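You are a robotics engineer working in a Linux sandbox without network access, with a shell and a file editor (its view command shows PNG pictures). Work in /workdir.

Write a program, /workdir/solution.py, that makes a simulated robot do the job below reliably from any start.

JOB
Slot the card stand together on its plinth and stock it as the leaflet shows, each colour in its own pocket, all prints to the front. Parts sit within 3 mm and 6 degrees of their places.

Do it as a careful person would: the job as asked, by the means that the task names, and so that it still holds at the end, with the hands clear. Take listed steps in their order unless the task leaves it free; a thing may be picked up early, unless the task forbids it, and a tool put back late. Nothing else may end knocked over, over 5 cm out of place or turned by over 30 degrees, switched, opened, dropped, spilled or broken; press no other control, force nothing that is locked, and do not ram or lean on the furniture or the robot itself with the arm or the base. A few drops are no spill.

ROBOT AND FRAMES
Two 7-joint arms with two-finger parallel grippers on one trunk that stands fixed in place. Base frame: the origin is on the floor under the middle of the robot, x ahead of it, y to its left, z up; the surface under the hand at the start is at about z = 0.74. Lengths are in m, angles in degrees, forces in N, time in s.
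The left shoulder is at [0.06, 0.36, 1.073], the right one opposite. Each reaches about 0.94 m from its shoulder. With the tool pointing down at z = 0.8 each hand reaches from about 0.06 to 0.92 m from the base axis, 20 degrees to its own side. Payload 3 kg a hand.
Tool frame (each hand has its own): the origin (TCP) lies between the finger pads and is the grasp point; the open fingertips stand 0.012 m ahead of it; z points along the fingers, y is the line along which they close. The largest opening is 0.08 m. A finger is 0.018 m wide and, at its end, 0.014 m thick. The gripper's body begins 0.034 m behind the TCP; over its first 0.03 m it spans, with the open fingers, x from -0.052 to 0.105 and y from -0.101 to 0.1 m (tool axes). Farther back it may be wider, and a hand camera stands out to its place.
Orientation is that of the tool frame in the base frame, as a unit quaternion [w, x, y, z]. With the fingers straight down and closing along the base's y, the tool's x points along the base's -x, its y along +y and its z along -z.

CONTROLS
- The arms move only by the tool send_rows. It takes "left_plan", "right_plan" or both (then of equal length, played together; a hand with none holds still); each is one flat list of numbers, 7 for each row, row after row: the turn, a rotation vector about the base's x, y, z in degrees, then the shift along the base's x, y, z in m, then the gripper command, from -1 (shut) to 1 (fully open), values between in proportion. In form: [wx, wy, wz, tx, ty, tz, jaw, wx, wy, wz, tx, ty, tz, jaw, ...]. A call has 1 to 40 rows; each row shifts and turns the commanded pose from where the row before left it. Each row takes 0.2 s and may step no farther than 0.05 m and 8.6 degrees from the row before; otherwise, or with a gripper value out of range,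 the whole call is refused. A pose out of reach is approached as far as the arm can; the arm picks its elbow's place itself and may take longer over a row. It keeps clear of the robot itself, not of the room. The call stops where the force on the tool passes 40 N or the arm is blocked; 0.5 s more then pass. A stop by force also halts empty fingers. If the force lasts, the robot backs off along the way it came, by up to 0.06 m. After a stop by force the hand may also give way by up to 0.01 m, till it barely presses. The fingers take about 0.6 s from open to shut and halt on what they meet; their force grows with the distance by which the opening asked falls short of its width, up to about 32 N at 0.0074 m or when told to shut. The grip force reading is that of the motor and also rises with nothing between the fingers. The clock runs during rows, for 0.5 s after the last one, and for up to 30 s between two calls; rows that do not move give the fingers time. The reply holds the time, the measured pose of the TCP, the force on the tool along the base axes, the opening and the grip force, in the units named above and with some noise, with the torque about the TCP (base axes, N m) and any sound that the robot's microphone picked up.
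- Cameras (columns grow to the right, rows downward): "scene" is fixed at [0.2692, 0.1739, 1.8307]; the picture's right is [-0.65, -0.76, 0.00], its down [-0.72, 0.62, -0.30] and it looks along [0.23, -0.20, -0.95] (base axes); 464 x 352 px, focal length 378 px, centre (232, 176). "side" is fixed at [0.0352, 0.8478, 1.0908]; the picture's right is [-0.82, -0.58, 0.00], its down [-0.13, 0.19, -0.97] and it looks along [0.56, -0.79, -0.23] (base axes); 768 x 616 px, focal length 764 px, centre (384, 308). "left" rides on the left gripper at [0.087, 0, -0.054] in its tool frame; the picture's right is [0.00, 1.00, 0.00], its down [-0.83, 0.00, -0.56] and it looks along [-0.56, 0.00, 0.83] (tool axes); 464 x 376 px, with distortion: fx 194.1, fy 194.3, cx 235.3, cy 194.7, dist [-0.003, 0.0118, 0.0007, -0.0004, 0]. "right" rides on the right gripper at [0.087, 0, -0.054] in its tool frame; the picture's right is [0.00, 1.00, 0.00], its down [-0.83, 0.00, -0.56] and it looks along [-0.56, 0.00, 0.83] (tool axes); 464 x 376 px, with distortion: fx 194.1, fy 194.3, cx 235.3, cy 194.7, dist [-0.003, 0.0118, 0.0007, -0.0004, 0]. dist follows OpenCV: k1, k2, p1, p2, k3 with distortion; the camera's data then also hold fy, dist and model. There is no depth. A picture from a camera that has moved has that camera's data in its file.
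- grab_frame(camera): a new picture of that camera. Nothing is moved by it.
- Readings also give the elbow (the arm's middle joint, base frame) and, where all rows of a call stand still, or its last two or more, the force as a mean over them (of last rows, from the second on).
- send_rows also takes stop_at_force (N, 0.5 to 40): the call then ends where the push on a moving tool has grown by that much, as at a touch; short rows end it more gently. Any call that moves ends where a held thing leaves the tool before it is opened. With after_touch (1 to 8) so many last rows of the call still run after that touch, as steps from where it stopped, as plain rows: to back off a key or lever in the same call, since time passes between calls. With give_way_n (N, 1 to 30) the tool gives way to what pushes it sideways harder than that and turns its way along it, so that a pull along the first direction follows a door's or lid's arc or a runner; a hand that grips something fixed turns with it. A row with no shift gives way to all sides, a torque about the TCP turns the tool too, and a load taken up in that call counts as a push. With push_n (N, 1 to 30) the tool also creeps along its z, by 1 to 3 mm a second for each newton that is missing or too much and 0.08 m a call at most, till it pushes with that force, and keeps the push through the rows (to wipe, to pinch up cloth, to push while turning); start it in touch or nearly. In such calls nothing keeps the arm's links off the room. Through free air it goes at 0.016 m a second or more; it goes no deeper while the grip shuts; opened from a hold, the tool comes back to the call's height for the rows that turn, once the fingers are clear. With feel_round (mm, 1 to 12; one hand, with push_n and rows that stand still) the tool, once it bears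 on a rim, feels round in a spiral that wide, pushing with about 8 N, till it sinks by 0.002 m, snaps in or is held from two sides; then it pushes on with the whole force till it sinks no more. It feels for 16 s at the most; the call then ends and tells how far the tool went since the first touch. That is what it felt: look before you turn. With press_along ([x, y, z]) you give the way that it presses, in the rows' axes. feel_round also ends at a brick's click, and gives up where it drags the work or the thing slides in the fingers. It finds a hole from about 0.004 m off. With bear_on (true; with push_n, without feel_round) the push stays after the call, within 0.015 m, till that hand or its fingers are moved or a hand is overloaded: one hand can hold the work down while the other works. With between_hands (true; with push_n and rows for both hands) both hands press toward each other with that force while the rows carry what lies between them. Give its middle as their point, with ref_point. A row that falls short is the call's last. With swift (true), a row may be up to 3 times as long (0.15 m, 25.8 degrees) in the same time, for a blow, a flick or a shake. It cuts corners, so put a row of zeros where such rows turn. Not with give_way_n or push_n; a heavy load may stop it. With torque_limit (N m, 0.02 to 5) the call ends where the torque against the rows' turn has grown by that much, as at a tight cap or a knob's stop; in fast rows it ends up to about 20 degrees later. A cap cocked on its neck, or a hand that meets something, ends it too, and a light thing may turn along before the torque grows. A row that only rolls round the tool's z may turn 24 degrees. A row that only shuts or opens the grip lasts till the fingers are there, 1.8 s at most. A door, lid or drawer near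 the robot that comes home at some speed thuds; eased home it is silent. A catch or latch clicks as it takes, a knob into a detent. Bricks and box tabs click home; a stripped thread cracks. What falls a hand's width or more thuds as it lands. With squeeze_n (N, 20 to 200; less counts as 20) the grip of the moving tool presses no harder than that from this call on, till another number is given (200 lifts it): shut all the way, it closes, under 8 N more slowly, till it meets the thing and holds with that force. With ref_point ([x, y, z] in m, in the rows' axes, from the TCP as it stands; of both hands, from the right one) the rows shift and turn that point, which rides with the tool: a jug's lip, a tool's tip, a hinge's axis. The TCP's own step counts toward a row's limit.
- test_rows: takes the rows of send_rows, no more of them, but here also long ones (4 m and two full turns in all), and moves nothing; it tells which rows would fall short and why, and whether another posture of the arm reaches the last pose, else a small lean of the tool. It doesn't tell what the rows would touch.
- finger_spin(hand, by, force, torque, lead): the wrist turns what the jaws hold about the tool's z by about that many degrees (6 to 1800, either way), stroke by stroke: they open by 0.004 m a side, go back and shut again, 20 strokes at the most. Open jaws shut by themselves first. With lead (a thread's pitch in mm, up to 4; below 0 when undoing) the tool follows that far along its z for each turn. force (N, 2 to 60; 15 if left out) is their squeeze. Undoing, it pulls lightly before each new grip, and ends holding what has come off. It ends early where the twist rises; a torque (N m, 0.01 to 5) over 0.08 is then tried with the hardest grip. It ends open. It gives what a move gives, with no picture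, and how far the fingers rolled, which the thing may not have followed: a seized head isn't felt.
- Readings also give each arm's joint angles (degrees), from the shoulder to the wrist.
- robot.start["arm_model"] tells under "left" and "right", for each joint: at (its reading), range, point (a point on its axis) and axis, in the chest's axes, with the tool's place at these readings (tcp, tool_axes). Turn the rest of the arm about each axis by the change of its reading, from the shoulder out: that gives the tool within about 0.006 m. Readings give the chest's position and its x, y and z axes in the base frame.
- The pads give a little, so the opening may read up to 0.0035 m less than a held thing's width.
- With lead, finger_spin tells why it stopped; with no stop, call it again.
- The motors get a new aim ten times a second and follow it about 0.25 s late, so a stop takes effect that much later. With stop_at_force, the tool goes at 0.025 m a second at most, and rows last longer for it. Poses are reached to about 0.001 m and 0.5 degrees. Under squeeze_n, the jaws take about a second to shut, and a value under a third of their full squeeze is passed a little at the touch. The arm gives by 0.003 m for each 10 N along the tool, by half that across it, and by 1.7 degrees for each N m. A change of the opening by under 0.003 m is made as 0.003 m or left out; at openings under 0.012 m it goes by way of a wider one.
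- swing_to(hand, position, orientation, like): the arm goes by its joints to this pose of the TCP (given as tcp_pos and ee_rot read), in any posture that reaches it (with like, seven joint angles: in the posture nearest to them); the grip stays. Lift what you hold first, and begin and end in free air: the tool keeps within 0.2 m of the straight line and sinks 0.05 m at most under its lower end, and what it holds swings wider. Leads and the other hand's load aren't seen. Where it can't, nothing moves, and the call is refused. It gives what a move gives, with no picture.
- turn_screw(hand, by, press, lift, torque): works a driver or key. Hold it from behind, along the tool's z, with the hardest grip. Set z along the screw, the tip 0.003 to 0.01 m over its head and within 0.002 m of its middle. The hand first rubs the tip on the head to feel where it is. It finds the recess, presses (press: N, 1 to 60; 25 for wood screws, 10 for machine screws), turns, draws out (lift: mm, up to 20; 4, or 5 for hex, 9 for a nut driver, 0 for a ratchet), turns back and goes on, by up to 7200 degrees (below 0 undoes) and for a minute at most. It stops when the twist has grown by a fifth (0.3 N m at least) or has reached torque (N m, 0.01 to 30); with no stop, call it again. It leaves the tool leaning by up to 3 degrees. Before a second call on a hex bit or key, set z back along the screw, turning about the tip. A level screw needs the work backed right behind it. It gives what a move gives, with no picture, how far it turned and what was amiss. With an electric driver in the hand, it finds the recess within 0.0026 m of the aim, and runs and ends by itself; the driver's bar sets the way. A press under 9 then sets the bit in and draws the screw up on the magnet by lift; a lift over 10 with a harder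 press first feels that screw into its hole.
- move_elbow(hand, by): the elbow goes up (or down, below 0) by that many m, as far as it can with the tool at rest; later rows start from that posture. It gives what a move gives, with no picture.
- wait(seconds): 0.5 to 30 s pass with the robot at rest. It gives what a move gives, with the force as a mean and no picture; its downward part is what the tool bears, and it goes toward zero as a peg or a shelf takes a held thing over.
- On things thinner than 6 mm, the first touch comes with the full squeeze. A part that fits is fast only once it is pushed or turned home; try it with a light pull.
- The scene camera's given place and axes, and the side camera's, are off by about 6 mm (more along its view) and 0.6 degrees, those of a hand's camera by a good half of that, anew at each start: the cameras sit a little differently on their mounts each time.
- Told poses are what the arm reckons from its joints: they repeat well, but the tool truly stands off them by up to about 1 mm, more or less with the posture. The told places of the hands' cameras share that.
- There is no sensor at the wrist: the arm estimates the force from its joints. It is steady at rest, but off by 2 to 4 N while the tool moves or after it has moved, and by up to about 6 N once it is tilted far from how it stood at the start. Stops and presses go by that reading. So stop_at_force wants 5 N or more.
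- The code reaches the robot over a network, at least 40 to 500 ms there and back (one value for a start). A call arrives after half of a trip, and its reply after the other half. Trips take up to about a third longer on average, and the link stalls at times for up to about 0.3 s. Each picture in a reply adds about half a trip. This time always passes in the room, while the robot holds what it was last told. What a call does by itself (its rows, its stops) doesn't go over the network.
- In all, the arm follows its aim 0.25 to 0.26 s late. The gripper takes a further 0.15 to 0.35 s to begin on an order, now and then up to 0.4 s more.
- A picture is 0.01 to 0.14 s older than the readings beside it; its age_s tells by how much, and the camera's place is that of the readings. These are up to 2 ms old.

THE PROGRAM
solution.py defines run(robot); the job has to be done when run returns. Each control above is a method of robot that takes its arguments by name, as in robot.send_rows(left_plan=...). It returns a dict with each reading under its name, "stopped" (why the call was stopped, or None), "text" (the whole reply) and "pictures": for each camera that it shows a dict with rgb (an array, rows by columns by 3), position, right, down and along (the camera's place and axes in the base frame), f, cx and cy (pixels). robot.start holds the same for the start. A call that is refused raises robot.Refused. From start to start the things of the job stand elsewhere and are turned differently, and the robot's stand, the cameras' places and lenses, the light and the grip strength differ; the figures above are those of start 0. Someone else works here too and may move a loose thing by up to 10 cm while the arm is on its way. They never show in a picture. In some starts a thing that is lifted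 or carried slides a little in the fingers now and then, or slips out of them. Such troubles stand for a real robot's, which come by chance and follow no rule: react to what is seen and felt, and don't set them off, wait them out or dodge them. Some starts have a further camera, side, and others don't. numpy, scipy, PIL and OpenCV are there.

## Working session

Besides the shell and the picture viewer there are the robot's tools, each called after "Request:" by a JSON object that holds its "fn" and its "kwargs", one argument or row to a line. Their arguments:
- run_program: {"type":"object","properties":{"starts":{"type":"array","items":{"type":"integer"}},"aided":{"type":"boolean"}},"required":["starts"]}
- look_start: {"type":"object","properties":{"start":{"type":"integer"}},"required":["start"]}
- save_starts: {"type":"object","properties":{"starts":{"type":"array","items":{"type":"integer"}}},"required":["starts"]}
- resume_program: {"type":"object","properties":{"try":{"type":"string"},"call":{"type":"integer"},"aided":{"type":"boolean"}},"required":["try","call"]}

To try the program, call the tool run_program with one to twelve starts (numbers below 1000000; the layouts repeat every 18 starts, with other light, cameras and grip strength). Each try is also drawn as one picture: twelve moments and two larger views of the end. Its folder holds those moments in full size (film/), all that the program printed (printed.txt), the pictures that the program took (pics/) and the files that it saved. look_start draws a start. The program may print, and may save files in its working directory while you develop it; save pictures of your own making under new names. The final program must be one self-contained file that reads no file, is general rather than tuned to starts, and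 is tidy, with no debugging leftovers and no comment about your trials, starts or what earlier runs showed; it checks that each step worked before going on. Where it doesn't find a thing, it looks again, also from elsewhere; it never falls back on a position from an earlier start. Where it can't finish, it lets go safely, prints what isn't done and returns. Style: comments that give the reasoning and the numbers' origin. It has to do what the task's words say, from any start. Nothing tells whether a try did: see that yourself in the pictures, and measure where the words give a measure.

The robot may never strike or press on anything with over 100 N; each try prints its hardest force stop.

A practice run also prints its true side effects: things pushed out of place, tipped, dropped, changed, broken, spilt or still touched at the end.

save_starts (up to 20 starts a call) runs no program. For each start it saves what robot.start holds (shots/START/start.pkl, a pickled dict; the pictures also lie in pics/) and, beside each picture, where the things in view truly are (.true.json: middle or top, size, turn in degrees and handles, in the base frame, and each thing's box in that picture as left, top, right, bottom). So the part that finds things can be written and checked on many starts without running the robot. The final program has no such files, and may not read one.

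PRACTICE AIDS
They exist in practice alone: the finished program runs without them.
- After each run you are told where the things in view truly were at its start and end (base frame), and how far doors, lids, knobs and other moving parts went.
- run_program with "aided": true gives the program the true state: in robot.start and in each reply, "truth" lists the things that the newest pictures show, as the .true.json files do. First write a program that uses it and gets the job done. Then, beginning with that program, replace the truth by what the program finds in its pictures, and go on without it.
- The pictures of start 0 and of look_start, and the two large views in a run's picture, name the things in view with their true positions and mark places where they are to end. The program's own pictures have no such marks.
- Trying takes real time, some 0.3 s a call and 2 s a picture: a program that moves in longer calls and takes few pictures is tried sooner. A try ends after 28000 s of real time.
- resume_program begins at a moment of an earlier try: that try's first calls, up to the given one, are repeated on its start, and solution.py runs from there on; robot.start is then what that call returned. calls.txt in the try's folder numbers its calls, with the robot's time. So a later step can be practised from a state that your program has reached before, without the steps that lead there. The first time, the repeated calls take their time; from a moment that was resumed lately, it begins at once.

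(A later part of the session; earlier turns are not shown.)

```bash
cd /workdir && cat src/i_watch.py src/d_sight.py
```

```text
# ---------------------------------------------------------------- knowing where things are

# Places on the table (x, y to the arm's own side) and the tool's tilt for each. Seen from 0.44 m
# they cover all that the arms reach, and every place there from several sides.
SWEEP = ((0.45, 0.1, 5), (0.67, 0.02, 0), (0.71, 0.2, 15), (0.67, 0.48, 15), (0.46, 0.36, 8), (0.34, 0.45, 25))
ON_TABLE = spread((10, 10, 0), (0, 0, 3))  # a thing that lies flat, roughly placed
IN_RACK = spread((0.8, 0.8, 0.3), 0.4)     # the play between the rack's posts
MOUNT = spread(4, 0.5)                     # a hand camera's told place, from the task
STAND = spread(0.4, 0.06)                  # the arm's own error, from posture to posture
STAND_PLAY = spread((1.5, 1.5, 0.3), (0.05, 0.05, 0.7))  # the loose plinth, from look to look


def seat_play(thing):
    """How far a part that rests in its place can be off, by the room round it."""
    if thing.shape is PACK:
        return spread((2, 2, 0.05), (1, 0.5, 1.5))
    return spread((1.5 if thing.shape is SHELF else 0.4, 0.4, 0.05), 0.5)


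class StandMoved(Trouble):
    """The plinth is not where it was last measured."""


class Watch(Cell):
    """Finds the things and keeps track of them."""

    stock = None  # the packs, in the order of the pockets

    def sweep(self, yaw):
        views = []
        for arm in self.arms[::-1]:
            self.park(self.other(arm))
            for x, y, tilt in SWEEP:
                tool = viewing(np.array([x, y * arm.model.side, TABLE]), yaw, tilt, 0.44)
                with contextlib.suppress(NoWay):
                    if arm.model.solve(tool)[1][0] > 0:
                        self.travel(arm, tool)
                        views.append(self.shoot(arm))
        return views

    def calibrate(self, views):
        """Fits the plinth and the cameras' true places on the hands to close views from all sides."""
        plinth, scene = self.scene.plinth, self.scene.known()
        free = {plinth: ON_TABLE, **{arm.mount: MOUNT for arm in self.arms}}
        trials, guess = [], plinth.local
        for yaw in (0, 90, 180, 270):  # close views settle which side is the front
            for link in free:
                link.local = guess @ turn("z", yaw) if link is plinth else np.eye(4)
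            sight = fit(views, [plinth], free, scene, (14, 12, 10, 8, 8, 6, 6, 4, 4, 3, 2, 1.5))
            trials.append((sight[plinth][0], yaw, [link.local for link in free]))
        for link, local in zip(free, max(trials)[2]):
            link.local = local
        free.update({plinth: spread(0.5, 0.1), **{view.stand: STAND for view in views}})
        if fit(views, [plinth], free, scene, (2, 1.5, 1.5))[plinth][0] < 0.7:
            raise Trouble("the plinth is not where it was first seen")

    def survey(self, yaw):
        """Finds everything anew, with the cameras turned by `yaw` for the first look round."""
        scene = self.scene = Scene()
        self.unseen = 270  # the leaflet
        views = self.sweep(yaw)
        if not (scene.find_plinth(views) and scene.find_leaflet(views)):
            raise Trouble("the plinth or the leaflet is not in sight")
        self.unseen = 120  # a cheek in the rack
        close = []
        for arm in self.arms:
            self.park(self.other(arm))
            close += self.look_round(arm, outline(scene.plinth), 0.21, 4)
        self.calibrate(close)
        views += close
        if not scene.find_rack(views):
            raise Trouble("the rack is not in sight")
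        for thing in scene.packs + scene.shelves:
            if not scene.find_loose(thing, views):
                views += self.sweep(yaw + 40)
                if not scene.find_loose(thing, views):
                    raise Trouble(f"the {thing.name} is not in sight")
        scene.find_tray(views)
        scene.find_leaflet(views)
        self.unseen = 0
        close = self.look_round(self.arm_for(scene.rack.T[:3, 3]), outline(scene.rack), 0.3, 2)
        # All things in all views at once pin the cameras down better than the plinth alone does.
        bases = [scene.plinth, scene.rack, *scene.shelves, *scene.packs]
        fit(views + close, bases + scene.racked,
            {**dict.fromkeys(bases, spread((3, 3, 0.3), (0.05, 0.05, 1.5))), **{arm.mount: MOUNT for arm in self.arms},
             **{view.stand: STAND for view in views + close}}, scene.known())
        self.stock = scene.read_map(views) or self.read_map_closely()
        return views

    def read_map_closely(self):
        leaflet = self.scene.leaflet
        cells = put(leaflet.T, np.array([[x, -1, z] for x, z in MAP_CELLS]) * MM)
        views = self.look_round(self.arm_for(cells[0]), cells, 0.25, 3)
        stock = self.scene.find_leaflet(views) and self.scene.read_map(views)
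        if not stock:
            raise Trouble("the leaflet's map cannot be read")
        return stock

    def still_there(self, thing, views, play, enough=0.55, refit=True):
        """Fits a thing, with what rides on it, near its last pose. Says whether it is there,
        or None if the views show too little of it to tell."""
        before = thing.local
        sight = fit(views, self.scene.family(thing), {thing: play}, self.scene.known()).values()
        there = share_of(sight) > enough if sum(count for _, count in sight) >= 25 else None
        if not (there and refit):
            thing.local = before
        return there

    def best_guess(self, thing, views, play, rivals, rival_play):
        """Fits a part from its pose and from rival ones. A rival has to do clearly better,
        since labels, creases and shadows bear out some of a wrong pose too."""
        def share(guess, room):
            thing.local = guess
            return fit(views, [thing], {thing: room}, self.scene.known(), (4, 3, 1.5))[thing][0]

        to_beat, best = share(thing.local, play) + 0.13, thing.local
        for rival in rivals if to_beat < 1 else ():
            now = share(rival, rival_play)
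            if now > to_beat:
                to_beat, best = now, thing.local
        thing.local = best

    def find_in_seat(self, thing, views):
        """A flat part may hang on its slot's rim; a shelf or a pack may have been pushed along."""
        offsets = [shift(z=10.5)] if thing in self.scene.racked else [shift(5), shift(-5)]
        self.best_guess(thing, views, seat_play(thing), [T @ thing.local for T in offsets], seat_play(thing))

    def loose_things(self):
        return [thing for thing in self.scene.shelves + self.scene.packs + self.scene.racked
                if thing.local is not None and thing.parent is None]

    def arm_for(self, place):
        """The arm to look at a place: the one on that side, unless it has a part in its hand."""
        near = self.left if place[1] > 0.1 else self.right
        return self.other(near) if self.load(near) else near

    def look_about(self, place, distance):
        """Three views of the table round a place, from above anything that may stand there."""
        around = np.insert(grid(place[:2, None] + [-0.1, 0.11], 0.05), 2, TABLE + 0.04, axis=2)
        self.unseen = 120
        try:
            return self.look_round(self.arm_for(place), around.reshape(-1, 3), distance, 3)
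        finally:
            self.unseen = 0

    @staticmethod
    def lose(thing):
        if thing.local is not None:
            thing.last, thing.local, thing.parent, thing.read = thing.T, None, None, False

    def search(self, thing):
        """Finds a thing that has left its place: first close by, then all over the table."""
        self.lose(thing)
        place = put(thing.last, thing.shape.middle)
        region = np.clip(place[:2, None] + [-0.16, 0.16], *np.array(Scene.REGION).T[..., None])
        for distance in (0.3, 0.22):
            views = self.look_about(place, distance)
            if self.fell_home(thing, views) or self.scene.find_loose(thing, views, region, (0.02, 0.06, 0.1, 0.15)):
                return self.settle(thing, views)
        for views in map(self.sweep, (0, 40)):
            if self.scene.find_loose(thing, views, heights=(0.03, 0.08)):
                return self.settle(thing, views)
        raise Trouble(f"the {thing.name} is not to be found")

    def settle(self, thing, views):
        """Mends what a fit leaves open for a flat part: which way round it is, and that it lies
        on the ground and not in it, since a pinch has only 2 mm to spare there."""
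        if thing.shape is SIGN or thing.shape in BOARDS and thing.parent is None:
            self.scene.orient(thing, views)
        if thing in self.scene.racked and thing.parent is None:
            poses = [raised(thing.T, mm) for mm in np.arange(0, 6, 0.5)]
            thing.local = poses[np.argmax(self.obstacles(thing).clearance(thing.shape.boxes, poses) > -0.2 * MM)]

    def fell_home(self, thing, views):
        """Among parts of its own colour only its edges show a part, so its seat is tried by those."""
        plinth = self.scene.plinth
        if thing.seat is not None and np.linalg.norm((plinth.T @ thing.seat - thing.last)[:2, 3]) < 0.03:
            thing.local, thing.parent = thing.seat, plinth
            self.find_in_seat(thing, views)
            if self.still_there(thing, views, seat_play(thing), 0.7) and self.scene.colour_fits(thing, views):
                return True
            thing.local, thing.parent = None, None
        return False

    def search_base(self, base):
        """Finds the plinth or the rack anew, and says whether it has moved."""
        before = base.T
        if not any(self.scene.find_base(base, self.look_about(before[:3, 3], distance)) for distance in (0.34, 0.42)):
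            raise Trouble(f"the {base.name} is not to be found")
        return max(apart(before, base.T)) > 1.2

    def review(self, views, *but):
        """Someone may have moved things: looks for each that the views miss in its place."""
        for thing in self.loose_things():
            if thing not in but and self.still_there(thing, views, spread(2, 2), refit=False) is False:
                self.inspect(thing, self.arm_for(thing.T[:3, 3]))

    def play_of(self, thing, mm):
        """How far a part may be from where it was last seen: `mm` if nothing holds it."""
        if thing.parent is self.scene.rack:
            return IN_RACK
        return seat_play(thing) if thing.parent else spread(mm, mm)

    def inspect(self, thing, arm):
        """Close views of a thing, and its pose from them."""
        for attempt in range(3):
            if thing in self.scene.racked:
                # Seen edge-on, a flat part would not show where it stands along its slot.
                normal = thing.T[:3, 0 if thing.shape is CHEEK else 1]
                views = self.look_round(arm, outline(thing), 0.2, 1 if thing.parent and not attempt else 2,
                                        lambda d: min(abs(d @ normal), 0.5))
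            else:
                views = self.look_round(arm, outline(thing), 0.18, 2)
            # Its dark slot bears out half the edges of a sign that has toppled.
            enough = 0.68 if thing.shape is SIGN and thing.parent is self.scene.plinth else 0.55
            if (self.still_there(thing, views, self.play_of(thing, 4), enough)
                    and self.scene.colour_fits(thing, views)):
                self.settle(thing, views)
                return views + (self.read_label(thing, arm, views) if thing.shape is PACK else [])
            if attempt or not (thing.parent and self.search_base(thing.parent)):
                self.search(thing)
        raise Trouble(f"the {thing.name} does not show clearly")

    def read_label(self, pack, arm, views):
        """Settles which way round a pack is, if need be with more views, which it returns."""
        self.scene.read_print(pack, views)
        more = []
        while not pack.read and len(more) < 2 and pack.T[2, 1] < 0.5:  # no view gets under a pack
            front = -pack.T[:3, 1]
            marks = put(pack.T, np.array([[x, -14, z] for x in (-15, 15) for z in (-30, 22, 38)]) * MM)
            more.append(self.look_at(arm, marks, 0.15 + 0.04 * len(more), lambda d: 3 * min(d @ front, 0.75)))
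            self.still_there(pack, views + more, spread(1, 1))
            self.scene.read_print(pack, views + more)
        return more
# ---------------------------------------------------------------- pictures and exact poses

class Link:
    """A pose that rides on a parent (an arm or another link) or stands in the base frame."""

    def __init__(self, local=None, parent=None):
        self.local, self.parent = local, parent

    @property
    def chain(self):
        return (self.parent.chain if self.parent else []) + [self]

    @property
    def T(self):
        return self.parent.T @ self.local if self.parent else self.local

    def attach(self, parent):
        self.local, self.parent = inv(parent.T) @ self.T if parent else self.T, parent


class Thing(Link):
    def __init__(self, name, shape, colour):
        super().__init__()
        self.name, self.shape, self.colour = name, shape, colour
        self.seat = None   # where it belongs on the plinth, once its turn has come
        self.last = None   # where it was when it was lost from sight
        self.read = False  # whether its print has shown which way is up


def solids_of(things):
    return Solids([(thing.shape.boxes, thing.T) for thing in things])


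# Hue (degrees), saturation and value that each material spans once white is balanced, as measured
# under many lights. The first entry that fits a pixel names it.
KINDS = {"pink": (-58, -4, 0.13, 0.52, 0.22, 2), "red": (-8, 9, 0.4, 1, 0.15, 2),
         "yellow": (45, 68, 0.38, 1, 0.2, 2), "green": (92, 130, 0.26, 1, 0.1, 2),
         "blue": (205, 244, 0.26, 1, 0.08, 2), "purple": (252, 300, 0.22, 1, 0.08, 2),
         "wood": (30, 50, 0.18, 0.62, 0.35, 2), "pale": (28, 66, 0.09, 0.3, 0.6, 2),
         "brown": (8, 30, 0.1, 1, 0.16, 0.85), "mat": (135, 165, 0.24, 0.7, 0.16, 2),
         "teal": (110, 190, 0.1, 0.24, 0.2, 2), "white": (-60, 300, 0, 0.2, 0.33, 2),
         "dark": (-60, 300, 0, 1, 0, 0.33)}
NAMES = list(KINDS) + ["other", "hidden", "print"]
HIDDEN = NAMES.index("hidden")
PACK_COLOURS = tuple(NAMES[:6])
GLEAM = 118  # the dark sign stays under this grey level even where it gleams; wood and card exceed it
GAMMA = 2.1  # of the cameras' grey levels, near that of sRGB


def white_of(rgb):
    """The colour cast: table, leaflet and fingers make near-white the commonest pale colour."""
    pale = rgb[::3, ::3].reshape(-1, 3)
    pale = pale[(pale.max(1) < 250) & (pale.min(1) > 60)]
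    casts, cast = np.log(pale[:, ::2] / pale[:, 1:2]), np.array([0.04, -0.05])
    for radius in (0.2, 0.15, 0.1, 0.06, 0.04, 0.04):
        near = np.linalg.norm(casts - cast, axis=1) < radius
        cast = casts[near].mean(0) if near.any() else cast
    return np.exp([cast[0], 0, cast[1]])


class Mount(Link):
    """What all pictures of a camera share: its error against the told place, and its cast."""

    def __init__(self):
        super().__init__(np.eye(4))
        self.casts = []


Samples = collections.namedtuple("Samples", "points at normals outline")


def beside(samples, at, normals, reach):
    """Which samples have one of these edge pixels within reach, running the same way."""
    across, along = [np.subtract((samples.at * way).sum(1)[:, None], way @ at.T)
                     for way in (samples.normals, samples.normals[:, ::-1] * [1, -1])]
    return ((abs(across) < reach) & (abs(along) < 2.5) & (abs(samples.normals @ normals.T) > 0.8)).any(1)


class View:
    """One picture, freed of its distortion; `robot` holds the boxes of what moves and hides."""

    def __init__(self, picture, mount, robot):
        # The told centre counts from the picture's corner, OpenCV from the first pixel's middle.
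        self.focal = np.array([picture["f"], picture.get("fy", picture["f"])])
        self.centre = np.array([picture["cx"], picture["cy"]]) - 0.5
        K = np.r_[np.c_[np.diag(self.focal), self.centre], [[0, 0, 1]]]
        rgb = np.asarray(picture["rgb"], np.float32)
        self.size = rgb.shape[1::-1]
        maps = cv2.initUndistortRectifyMap(K, np.array(picture.get("dist", [0.0] * 5), float), None, K,
                                           self.size, cv2.CV_32FC1)
        self.rgb = cv2.remap(rgb, *maps, cv2.INTER_CUBIC, borderMode=cv2.BORDER_REPLICATE).clip(0)
        # The lens blurs light, not grey levels; in those a bright part would look 0.9 pixels too wide.
        self.light = (self.rgb / 255) ** GAMMA
        axes = Rotation.from_matrix(np.c_[picture["right"], picture["down"], picture["along"]])
        # The chain from the base frame to the camera; `stand` can take up an error of the arm.
        self.mount = mount
        self.stand = Link(np.eye(4), mount)
        self.base = Link(inv(pose(picture["position"], axes.as_matrix())), self.stand)
        self.robot = robot
        mount.casts.append(white_of(rgb))
        self.cast = np.median(mount.casts, 0)
        balanced = cv2.GaussianBlur(self.rgb, (0, 0), 0.6) / (255 * self.cast)
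        hue, sat, val = cv2.split(cv2.cvtColor(balanced.astype(np.float32), cv2.COLOR_RGB2HSV))
        hue = (hue + 60) % 360 - 60
        fits = [(hue >= a) & (hue <= b) & (sat >= c) & (sat <= d) & (val >= e) & (val <= f)
                for a, b, c, d, e, f in KINDS.values()]
        self.kinds = np.select(fits, range(len(fits)), NAMES.index("other")).astype(np.uint8)
        # Where the mat meets wood, the blur mixes a thin line of the green pack's hue.
        mat, wood = [cv2.dilate(np.uint8(self.shows(*names)), np.ones((5, 5))) > 0
                     for names in (("mat", "teal"), ("wood", "pale", "brown"))]
        self.kinds[self.shows("green") & mat & wood] = NAMES.index("other")

    def shows(self, *names):
        return np.isin(self.kinds, [NAMES.index(name) for name in names])

    @property
    def eye(self):
        return inv(self.base.T)[:3, 3]

    def pixels(self, points):
        """Where points in the camera's frame are seen."""
        return points[..., :2] / np.maximum(points[..., 2:], 0.01) * self.focal + self.centre

    def project(self, points):
        return self.pixels(put(self.base.T, points))

    def cover(self, solids):
        """Mask of the pixels that these boxes cover, and one pixel more."""
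        mask = np.zeros(self.kinds.shape, np.uint8)
        for corners in put(self.base.T, solids.corners):
            if corners[:, 2].max() > 0.02:
                cv2.fillConvexPoly(mask, cv2.convexHull(self.pixels(corners).round().astype(np.int32)), 1)
        return cv2.dilate(mask, np.ones((3, 3))) > 0

    def edge_samples(self, thing, solids):
        """Points on the thing's edges that are in sight, 4 pixels apart."""
        edges, T, eye = thing.shape.edges, thing.T, self.eye
        ends = self.project(put(T, edges[:, :2]))
        run = ends[:, 1] - ends[:, 0]
        length = np.linalg.norm(run, axis=1)
        facing = (np.einsum("nfi,ni->nf", edges[:, 2:], put(inv(T), eye) - edges[:, 0]) > 0).sum(1)
        counts = np.clip(length / 4 - 0.3, 0, 80).astype(int) * (facing > 0)
        edge = np.repeat(np.arange(len(edges)), counts)
        share = np.concatenate([(np.arange(n) + 0.65) / (n + 0.3) for n in counts])
        points = edges[edge, 0] + (edges[edge, 1] - edges[edge, 0]) * share[:, None]
        outside = put(T, points + edges[edge, 2:].sum(1) * 0.3 * MM)
        at = self.project(outside)
        keep = (at > 8).all(1) & (at < np.array(self.size) - 9).all(1) & (put(self.base.T, outside)[:, 2] > 0.03)
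        keep[keep] = ~solids.hide(outside[keep], eye) & ~self.robot.hide(outside[keep], eye)
        edge = edge[keep]
        return Samples(points[keep], at[keep], run[edge, ::-1] * [-1, 1] / length[edge, None], facing[edge] == 1)

    def distinct_samples(self, shown, scene, reach):
        """For each thing shown, the edge points and normals that no other edge runs close beside."""
        solids = solids_of(scene)
        seen = {thing: self.edge_samples(thing, solids) for thing in shown}
        if any(len(samples.at) for samples in seen.values()):
            seen.update({thing: self.edge_samples(thing, solids) for thing in scene if thing not in seen})
        for thing in shown:
            own, others = seen[thing], [samples for other, samples in seen.items() if other is not thing]
            # Of a thing's own edges its outline is the clearer, so only a crease gives way to that.
            doubtful = ~own.outline & beside(own, own.at[own.outline], own.normals[own.outline], max(3, reach + 1))
            if others:
                doubtful |= beside(own, np.concatenate([samples.at for samples in others]),
                                   np.concatenate([samples.normals for samples in others]), min(3, reach + 1))
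            if not doubtful.all():
                yield thing, own.points[~doubtful], own.normals[~doubtful]

    def find_edges(self, at, normals, reach):
        """The sharpest change of colour within reach across each pixel place, and a weight."""
        steps = np.arange(-reach - 1, reach + 1.01, 0.25)
        grid = (at[:, None, None] + normals[:, None, None] * steps[:, None]
                + (normals[:, ::-1] * [1, -1])[:, None, None] * np.linspace(-2, 2, 5)[:, None, None])
        grid = grid.reshape(len(at), -1, 2).astype(np.float32)
        light = cv2.remap(self.light, grid, None, cv2.INTER_CUBIC).reshape(len(at), 5, -1, 3).mean(1)
        # Back to grey levels, by one factor for each profile, which leaves its shape as it is.
        profile = light * 255 / GAMMA / light.mean(1, keepdims=True).clip(0.002) ** (1 - 1 / GAMMA)
        slope, steps = np.linalg.norm(profile[:, 6:] - profile[:, :-6], axis=2), steps[4:-4]
        before, here, after = slope[:, :-2], slope[:, 1:-1], slope[:, 2:]
        merit = here * (here >= before) * (here > after) * np.exp(-0.5 * (steps / (0.7 * reach)) ** 2)
        best = np.arange(len(at)), merit.argmax(1)
        bend = before[best] - 2 * here[best] + after[best] - 1e-9
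        offset = steps[best[1]] + 0.125 * np.clip((before[best] - after[best]) / bend, -1, 1)
        # Grain gives slopes of up to about 6 grey levels; from 30 on an edge is certain.
        return at + normals * offset[:, None], np.clip((here[best] - 6) / 24, 0, 1) * (merit[best] > 0)


def spread(mm, degrees):
    """How far a pose may be off: one number or three for the shifts, and so for the turns."""
    return np.r_[np.broadcast_to(mm, 3) * MM, np.broadcast_to(degrees, 3) * DEG] + 1e-7


def fit(views, shown, free, scene, reaches=(4, 3, 2, 1.5, 1.5)):
    """Moves the links in `free` (each with its spread) until the edges of the things `shown` lie
    on edges in the views; `scene` lists all that can hide them. Returns for each shown thing the
    share of its edge samples that found an edge, and their number."""
    column = {link: 6 * i for i, link in enumerate(free)}
    guess = [inv(link.local) for link in free]
    stiffness = np.concatenate(list(free.values())) ** -2
    for reach in reaches:
        marks = [(view, thing, points, normals, *view.find_edges(view.project(put(thing.T, points)), normals, reach))
                 for view in views for thing, points, normals in view.distinct_samples(shown, scene, reach)]
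        for _ in range(3):
            H = np.diag(stiffness)
            pull = stiffness * np.concatenate([to_twist(G @ link.local) for G, link in zip(guess, free)])
            tally = {thing: np.zeros(2) for thing in shown}
            for view, thing, points, normals, found, weights in marks:
                chain, stages = view.base.chain + thing.chain, []
                for link in chain[::-1]:
                    stages.insert(0, points)
                    points = put(link.local, points)
                miss = ((view.pixels(points) - found) * normals).sum(1)
                scaled = normals * view.focal / points[:, 2:]
                lever = np.c_[scaled, -(scaled * points[:, :2]).sum(1) / points[:, 2]]
                J = np.zeros((len(points), len(pull)))
                for link, stage in zip(chain, stages):
                    lever = lever @ link.local[:3, :3]
                    if link in column:
                        J[:, column[link]:column[link] + 6] = np.c_[lever, np.cross(stage, lever)]
                # Neighbouring samples share their errors, so each counts as good to 0.7 pixels.
                trust = weights / (1 + (miss / (0.3 * reach)) ** 2) / 0.7 ** 2
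                H += J.T @ (J * trust[:, None])
                pull += J.T @ (trust * miss)
                tally[thing] += ((weights > 0.1) & (abs(miss) < 1)).sum(), len(miss)
            for link, move in zip(free, np.linalg.solve(H, -pull).reshape(-1, 6)):
                link.local = link.local @ from_twist(move)
    return {thing: (good / max(count, 1), count) for thing, (good, count) in tally.items()}


def share_of(sights):
    """The share of all their edge samples that fits of several things bore out."""
    return sum(share * count for share, count in sights) / max(sum(count for _, count in sights), 1)
```

```bash
cd /workdir && sed -n 1,360p src/j_job.py
```

```text
# ---------------------------------------------------------------- handling the parts

STAND_OFF = 55  # mm before a grasp; no part reaches more than 30 mm past the TCP toward the palm
TOUCH = 9       # N; the force reading strays by 4 N, one way or the other as the arm turns back
HOME = 7.5      # mm; a part that hangs on an edge is at least 10 mm too high
# Where a part meets an edge it is tapped down at these offsets (mm, across and along its slot).
# A slot leaves 0.4 mm on either side, and the pictures are good to 1 mm, at worst to 3 mm.
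RIM_TAPS = ((0.8, 0), (-0.8, 0), (0, 0), (1.6, 0), (-1.6, 0), (0, 1), (0, -1), (0.8, 1), (-0.8, -1),
            (0.8, -1), (-0.8, 1), (2.4, 0), (-2.4, 0))
NOTCH_TAPS = tuple((0, side * along) for along in (0.9, 1.8, 2.7, 3.6, 0.4, 1.3, 2.2) for side in (1, -1))


class Hands(Watch):
    """Picks parts up, sets them down and fits them into the stand."""

    def __init__(self, robot):
        super().__init__(robot)
        self.setbacks = []  # arms and tool poses that could not be reached

    def approach(self, arm, before, tool):
        try:
            self.travel(arm, before, tool)
        except NoWay:
            self.setbacks.append((arm, tool))
            raise

    def pick(self, thing, move, views):
        arm, grasp = move.arm, move.grasp
        self.approach(arm, back(thing.T @ grasp.T, STAND_OFF), thing.T @ grasp.T)
        view = self.shoot(arm)
        play = self.play_of(thing, 1.5)
        if (self.still_there(thing, [view], play, refit=False) is False
                or not self.still_there(thing, views + [view], play)):
            raise Trouble(f"the {thing.name} has been moved")
        tool = thing.T @ grasp.T
        arm.jaws(move.opening)
        self.setbacks.append((arm, tool))  # until the grasp has worked
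        arm.line(back(tool, 40))
        deeper = self.reach_in(thing, move, tool)
        self.grip(thing, move)
        self.setbacks.pop()
        thing.local = shift(z=-deeper) @ inv(grasp.T)
        arm.line(raised(arm.aim, 40), step=10)
        self.check_hold(thing)

    @staticmethod
    def reach_in(thing, move, tool):
        """The last stretch to a grasp. A pinch goes as deep as the ground allows, up to 4 mm more;
        returns how much that was."""
        arm, pinch = move.arm, move.grasp.pinch
        touched = arm.line(back(tool, -4 * pinch), step=5 - 2 * pinch, stop_at_force=TOUCH - 2 * pinch)
        deeper = (inv(tool) @ arm.aim)[2, 3] / MM
        if touched and (not pinch or deeper < -4):
            raise Trouble(f"the fingers met something at the {thing.name}")
        if touched:
            arm.line(back(arm.aim, 0.5))
        return deeper - 0.5 * touched

    @staticmethod
    def grip(thing, move):
        """Packs are cartons and get the softest grip; the rest is solid and needs a firm one."""
        arm = move.arm
        arm.grasp, arm.lifted = move.grasp, -arm.tool[2, :3]
        arm.jaws(0, squeeze_n=20 if thing.shape is PACK else 200)
        if not arm.holds:
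            raise Trouble(f"the fingers missed the {thing.name}")
        thing.attach(arm)

    @staticmethod
    def check_hold(thing):
        if not thing.parent.holds:
            raise Trouble(f"the {thing.name} has slipped out")

    def recover(self):
        """After a trouble: notes what has left the hands, and takes them up and clear."""
        for arm in self.arms:
            load = self.load(arm)
            # The robot may report a slip only now, as a stop of the first move.
            with contextlib.suppress(Trouble):
                if load and not arm.holds:
                    self.lose(load)
                    arm.jaws(min(arm.grasp.width + 10, 80))
                    arm.line(raised(arm.aim, 50), step=15)
                elif (load or arm.opening) and self.room_to_things(arm, arm.joints, self.obstacles())[0] > 12:
                    continue
                elif load:
                    lifts = [raised(arm.aim, mm) for mm in range(10, 140, 10)]
                    room = self.room_to_things(arm, arm.model.solve(lifts, arm.joints)[0], self.obstacles())
                    arm.line(lifts[np.argmax(room > 12)], step=8)
                else:
                    arm.jaws(max(arm.opening, min(arm.gap + 10, 80)))
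                    arm.line(back(arm.aim, STAND_OFF), step=10)

    @staticmethod
    def grip_play(thing, height=0.03):
        """The pads fix a part across the fingers; between them it can shift and turn. Its height
        keeps to the guess, since one rim of a 5 mm edge is easily taken for the other.
        A pinch fixes nothing so well."""
        if thing.parent.grasp.pinch:
            return spread(2, 2.5)
        across, upward = abs(thing.local[1, :3]) > 0.7, abs(thing.T[2, :3]) > 0.7
        # Of the sign little more than its foot shows, which hardly tells a shift from a tilt.
        mm, degrees, height = (1.5, 1.2, 0.8) if thing.shape is SIGN else (2.5, 3, height)
        return spread(np.select([across, upward], [0.4, height], mm), np.where(across, degrees, 0.25))

    def find_in_hand(self, thing, views):
        """A part can slide in the fingers by more than a fit spans, the way its weight pulls now
        or did when it was lifted, and it can turn between the pads."""
        arm, slides = thing.parent, [turn("y", 7), turn("y", -7)]
        for down in np.unique(np.round([-arm.tool[2, :3], arm.lifted], 1), axis=0):
            slides += [shift(*down * [mm, 0, mm]) for mm in (5.5, 11, 16.5, -5.5)]
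        # The sign's dark slot would pass for its foot; feel_foot sees to that part.
        rivals = [slide @ thing.local for slide in slides if thing.shape is not SIGN]
        self.best_guess(thing, views, self.grip_play(thing), rivals, self.grip_play(thing, 1))

    def feel_foot(self, sign, goal):
        """A touch on the plinth, just before the sign's slot, tells how far it has slid down."""
        arm = sign.parent
        spot = self.scene.plinth.T @ shift(4, -5, SLOT_DEPTH) @ goal @ inv(sign.local)
        arm.line(raised(spot, 20))
        self.lower(arm, spot)
        slid = (arm.tool[2, 3] - spot[2, 3]) / MM + 0.5  # the pads stay pressed by 0.5 mm
        if slid > 2:
            sign.local = inv(arm.tool) @ raised(sign.T, -slid)
        arm.line(raised(arm.aim, 8))

    def measure(self, thing, arms):
        """Fits the stand and a part at it to a picture from each hand, the one that holds first."""
        plinth, views = self.scene.plinth, [self.shoot(arm) for arm in arms]
        held = thing.parent in self.arms
        seated = [part for part in self.scene.family(plinth) if part is not plinth and part is not thing]
        before = {part: part.local for part in seated + [plinth]}
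        free = {plinth: STAND_PLAY, thing: self.grip_play(thing) if held else seat_play(thing),
                **{view.stand: spread(1, 0.15) for view in views[1:]},
                **{part: spread(0.3, 0.2) for part in seated}}
        sight = fit(views, [plinth, thing] + seated, free, self.scene.known())
        if sight[thing][0] < 0.85:
            (self.find_in_hand if held else self.find_in_seat)(thing, views)
            sight = fit(views, [plinth, thing] + seated, free, self.scene.known(), (2, 1.5, 1.5))
        for part in seated:
            part.local = before[part]
        if share_of([sight[part] for part in before]) < 0.55:
            plinth.local = before[plinth]
            raise StandMoved("the stand is not as it was")
        if sight[thing][0] < 0.5:
            raise Trouble(f"the {thing.name} is not as it should be")
        return views

    def heights(self, thing, goal):
        """How far (mm) above its seat a part clears all of the stand, and the rim of its slot."""
        plinth, lifts = self.scene.plinth, np.arange(0, 130)
        stand = solids_of(self.scene.family(plinth))
        over = stand.clearance(thing.shape.boxes, [plinth.T @ shift(0, 0, lift) @ goal for lift in lifts])
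        aside = stand.clearance(thing.shape.boxes, [plinth.T @ shift(2, -4.5, lift) @ goal for lift in lifts])
        return lifts[np.argmax(over > 6 * MM)], lifts[np.argmax(aside > 0)]

    def post_watcher(self, thing, tools):
        """The holding hand sees the part edge-on; the other one looks across its fingers.
        Returns the arms whose cameras see the part."""
        arm, across = thing.parent, tools[0][:3, 1]
        marks = outline(thing, tools[0] @ thing.local)
        far_out = abs((marks - marks.mean(0)) @ np.cross(across, [0, 0, 1]))
        try:
            self.look_at(self.other(arm), marks[far_out >= np.median(far_out)], 0.18,
                         lambda d: 2 * min(abs(d @ across), 0.65), arm.model.solve(tools, arm.joints)[0])
        except NoWay:
            return [arm]
        return [arm, self.other(arm)]

    @staticmethod
    def lower(arm, tool):
        """Down till the part bears on something, which should be at this pose of the tool.
        The arm gives by 3 mm before the force tells. Says whether it did."""
        if arm.line(raised(tool, -7), step=2, stop_at_force=TOUCH):
            return True
        arm.line(tool)
        return False

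    def tap_in(self, thing, taps, depth):
        """Taps a part that has met an edge down at one offset after another, till it sinks."""
        arm = thing.parent
        stuck, (along, across) = arm.aim, self.scene.plinth.T[:3, :2].T
        if thing.shape is CHEEK:
            along, across = across, along
        for a, b in taps:
            spot = pose((a * across + b * along) * MM) @ stuck
            arm.line(raised(arm.aim, 4), raised(spot, 4), raised(spot, 2))
            self.lower(arm, raised(spot, -depth))
            if arm.tool[2, 3] < stuck[2, 3] - 4 * MM:
                break

    def insert(self, thing, move):
        arm, plinth = move.arm, self.scene.plinth
        goal = inv(plinth.T) @ move.goal
        clear, rim = self.heights(thing, goal)
        foot = np.array([thing.shape.low, thing.shape.low * [-1, -1, 1]])  # two opposite corners
        nudge, home = np.zeros(3), HOME

        def tool(up, rearward=0.0):
            return plinth.T @ shift(0, rearward, up) @ goal @ pose(nudge) @ inv(thing.local)

        def errors():
            return put(inv(plinth.T @ goal) @ thing.T, foot) - foot

        def height():
            return errors()[:, 2].max() / MM

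        self.approach(arm, tool(max(clear + 15, 100)), tool(0))
        self.check_hold(thing)
        if self.still_there(plinth, [self.shoot(arm)], spread((2, 2, 1), (0.1, 0.1, 1)), refit=False) is False:
            raise StandMoved("the stand has been moved")
        arm.line(tool(clear + 15))
        arms = self.post_watcher(thing, [tool(rim), tool(0), tool(clear + 15), back(tool(0), STAND_OFF)])
        self.measure(thing, arms)
        if thing.shape is SIGN:
            self.feel_foot(thing, goal)
        else:
            # Risers and boards behind a part rise higher than those before it, so it keeps shy of them.
            arm.line(tool(clear + 10, -1.5))
            if arm.line(tool(rim + 8, -1.5), step=4, stop_at_force=TOUCH):
                arm.line(raised(arm.aim, 6))
        for _ in range(4):
            self.measure(thing, arms)
            arm.line(tool(height()), tool(height() - 1.5))
            if not self.lower(arm, tool(0)) or height() > 2.5:
                self.measure(thing, arms)
            tilt = np.diff(errors()[:, 2])[0]
            if thing.shape is PACK:
                # A pack has 3.5 mm of room on either side, and turns in its soft grip on what it meets.
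                nudge[0] -= np.clip(tilt, -2.5 * MM, 2.5 * MM)
            elif abs(tilt) < 4 * MM:
                # A board first enters the cheeks' notches, and then its own have to meet the cheeks.
                stages = [(RIM_TAPS, home, np.inf)]
                if thing in self.scene.boards:
                    stages = [(RIM_TAPS, BOARD_NOTCH + 7, np.inf), (NOTCH_TAPS, home, BOARD_NOTCH + 7)]
                for taps, low, high in stages:
                    if low < height() < high:
                        # Once it has hung, it must come clearly lower than that to count as home.
                        home = min(home, height() - 3)
                        self.tap_in(thing, taps, height())
            if height() < home:
                break
            arm.line(raised(arm.aim, max(rim + 8 - errors()[:, 2].min() / MM, 6)), step=5)
        else:
            raise Trouble(f"the {thing.name} does not go in")
        # Let go, it sinks straight down and stands level; a slot leaves it no play to speak of.
        settled = goal @ pose(errors().mean(0) * [1, 1, 0] * (thing not in self.scene.racked))
        self.let_go(thing, move, plinth)
        thing.local = settled
        views = self.measure(thing, arms)
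        for _ in range(2):
            off = (thing.T - plinth.T @ goal)[:3, 3] * [1, 1, 0]
            if thing in self.scene.racked or np.linalg.norm(off) < 1.4 * MM:
                break
            self.centre(thing, move, off)
            views = self.measure(thing, arms)
        return views

    def centre(self, thing, move, off):
        """Takes a part again just as it was let go, and moves it back by what it stands off its seat.
        Across the fingers the pads do about half of that by themselves."""
        arm, centred = move.arm, inv(thing.parent.T) @ pose(-off) @ thing.T
        self.reach_in(thing, move, back(arm.aim, -STAND_OFF))
        self.grip(thing, move)
        across = arm.aim[:3, 1]
        tool = pose(across * (off @ across) / 2 - off) @ arm.aim
        arm.line(raised(arm.aim, 5), raised(tool, 5))
        self.lower(arm, tool)
        self.let_go(thing, move, self.scene.plinth)
        thing.local = centred

    def set_down(self, thing, move):
        arm = move.arm

        def tool(up):
            return raised(move.goal, up) @ inv(thing.local)

        self.approach(arm, tool(25), tool(0))
        self.check_hold(thing)
        # A flat part stands only if it is put down within 3 degrees of upright; that takes two views.
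        if thing in self.scene.racked:
            arms = self.post_watcher(thing, [tool(25), tool(0), back(tool(0), STAND_OFF)])
            if len(arms) == 2:
                self.find_in_hand(thing, [self.shoot(each) for each in arms])
        else:
            self.find_in_hand(thing, [self.shoot(arm)])
        arm.line(tool(12))
        if not self.lower(arm, tool(0)):
            self.lower(arm, tool(-8))
        self.let_go(thing, move, None)
        thing.local[2, 3] = move.goal[2, 3]  # however it hung in the fingers, it now stands on the ground

    def let_go(self, thing, move, base):
        self.check_hold(thing)
        move.arm.jaws(move.release)
        thing.attach(base)
        move.arm.line(back(move.arm.aim, STAND_OFF), step=15)


# ---------------------------------------------------------------- planning the moves

# In the plinth's frame: what the finished stand takes up, and where the hands work at it.
STAND_SPACE = boxes_mm([[-104, 104, -92, 92, 1, 200]])
WORK_SPACE = boxes_mm([[-150, 150, -270, 110, -16, 200]])
MID_AIR = TABLE + 0.3  # a board held here clears the finished stand and the leaflet


class Planner(Hands):
    """Works out which arm is to move which part, by which grasp, and where to."""

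    def rate(self, arm, tools, widths, obstacles, plays):
        """For tool poses round a part: a cost (infinite if the hand cannot come, open and lift there)
        and the best opening, which exceeds the part's width by one of the `plays`."""
        costs, openings = np.full(len(tools), np.inf), np.zeros(len(tools))
        steep = -tools[:, 2, 2] > STEEP
        for width, play in itertools.product(np.unique(widths), plays):
            opening, some = min(width + play, 80), np.nonzero(steep & (widths == width))[0]
            room = np.full(len(some), 40.0)
            for gap, stage in ((opening, tools), (width, tools), (opening, back(tools, 18)),
                               (opening, back(tools, 45)), (opening, raised(tools, 30))):
                if len(some):
                    room = np.minimum(room, obstacles.clearance(hand_boxes(gap), stage[some], 0.012) / MM)
                    some, room = some[room > 1], room[room > 1]
            cost = 3 / room + 3 / (opening - width)
            better = cost < costs[some]
            costs[some[better]], openings[some[better]] = cost[better], opening
        some = np.nonzero(costs < np.inf)[0]
        if len(some):
            postures, reach = arm.model.solve(tools[some])
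            balls, radii = arm.model.balls(postures)
            free = (obstacles.to_points(balls).min(2) - radii).min(1) > 0.01
            # Rows go well only near the usual posture: on the arm's own side, the elbow up.
            across = -arm.model.side * tools[some, 1, 3]
            odd = 8 * np.maximum(across - 0.15, 0) + np.maximum(abs(postures[:, 2]) / DEG - 25, 0) / 15
            for stage in (back(tools[some], STAND_OFF), raised(tools[some], 100)):
                postures, there = arm.model.solve(stage, postures)
                reach = np.minimum(reach, there)
                if (across > 0.1).any():
                    free &= self.room_between(arm, postures, self.parked[self.other(arm)]) > 10
            effort = 6 / np.maximum(reach, 3) + 1.5 * (1 + tools[some, 2, 2]) + odd
            costs[some] += np.where(free & (reach > 3), effort, np.inf)
        for tool in (tool for which, tool in self.setbacks if which is arm):
            costs += 4 * np.exp(-np.linalg.norm((tools - tool)[:, :3] * [3, 3, 3, 30], axis=(1, 2)))
        return costs, openings

    def moves(self, arm, thing, start, goals, obstacles):
        """The moves of a part from `start` to one of the goals in one grasp, the best first.
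        Without a start, the arm has the part in its hand."""
        if start is None:
            grasps = [arm.grasp._replace(T=inv(thing.local), cost=0)] if thing.parent is arm else []
        else:
            # Upright, a flat part is pinched only in order to lay it down.
            toppled = min(start[2, 2], goals[0][2, 2]) < 0.95
            grasps = grasps_for(thing.shape) + pinches_for(thing.shape) * int(toppled)
        holds = np.array([g.T for g in grasps]).reshape(-1, 4, 4)
        widths = np.array([g.width + g.spare for g in grasps])
        goals = np.asarray(goals)
        suits = (-(goals[:, None, 2, :3] * holds[:, :3, 2]).sum(2) > STEEP).any(0)
        costs, openings = np.where(suits, [g.cost for g in grasps], np.inf), np.zeros(len(grasps))
        if start is not None:
```

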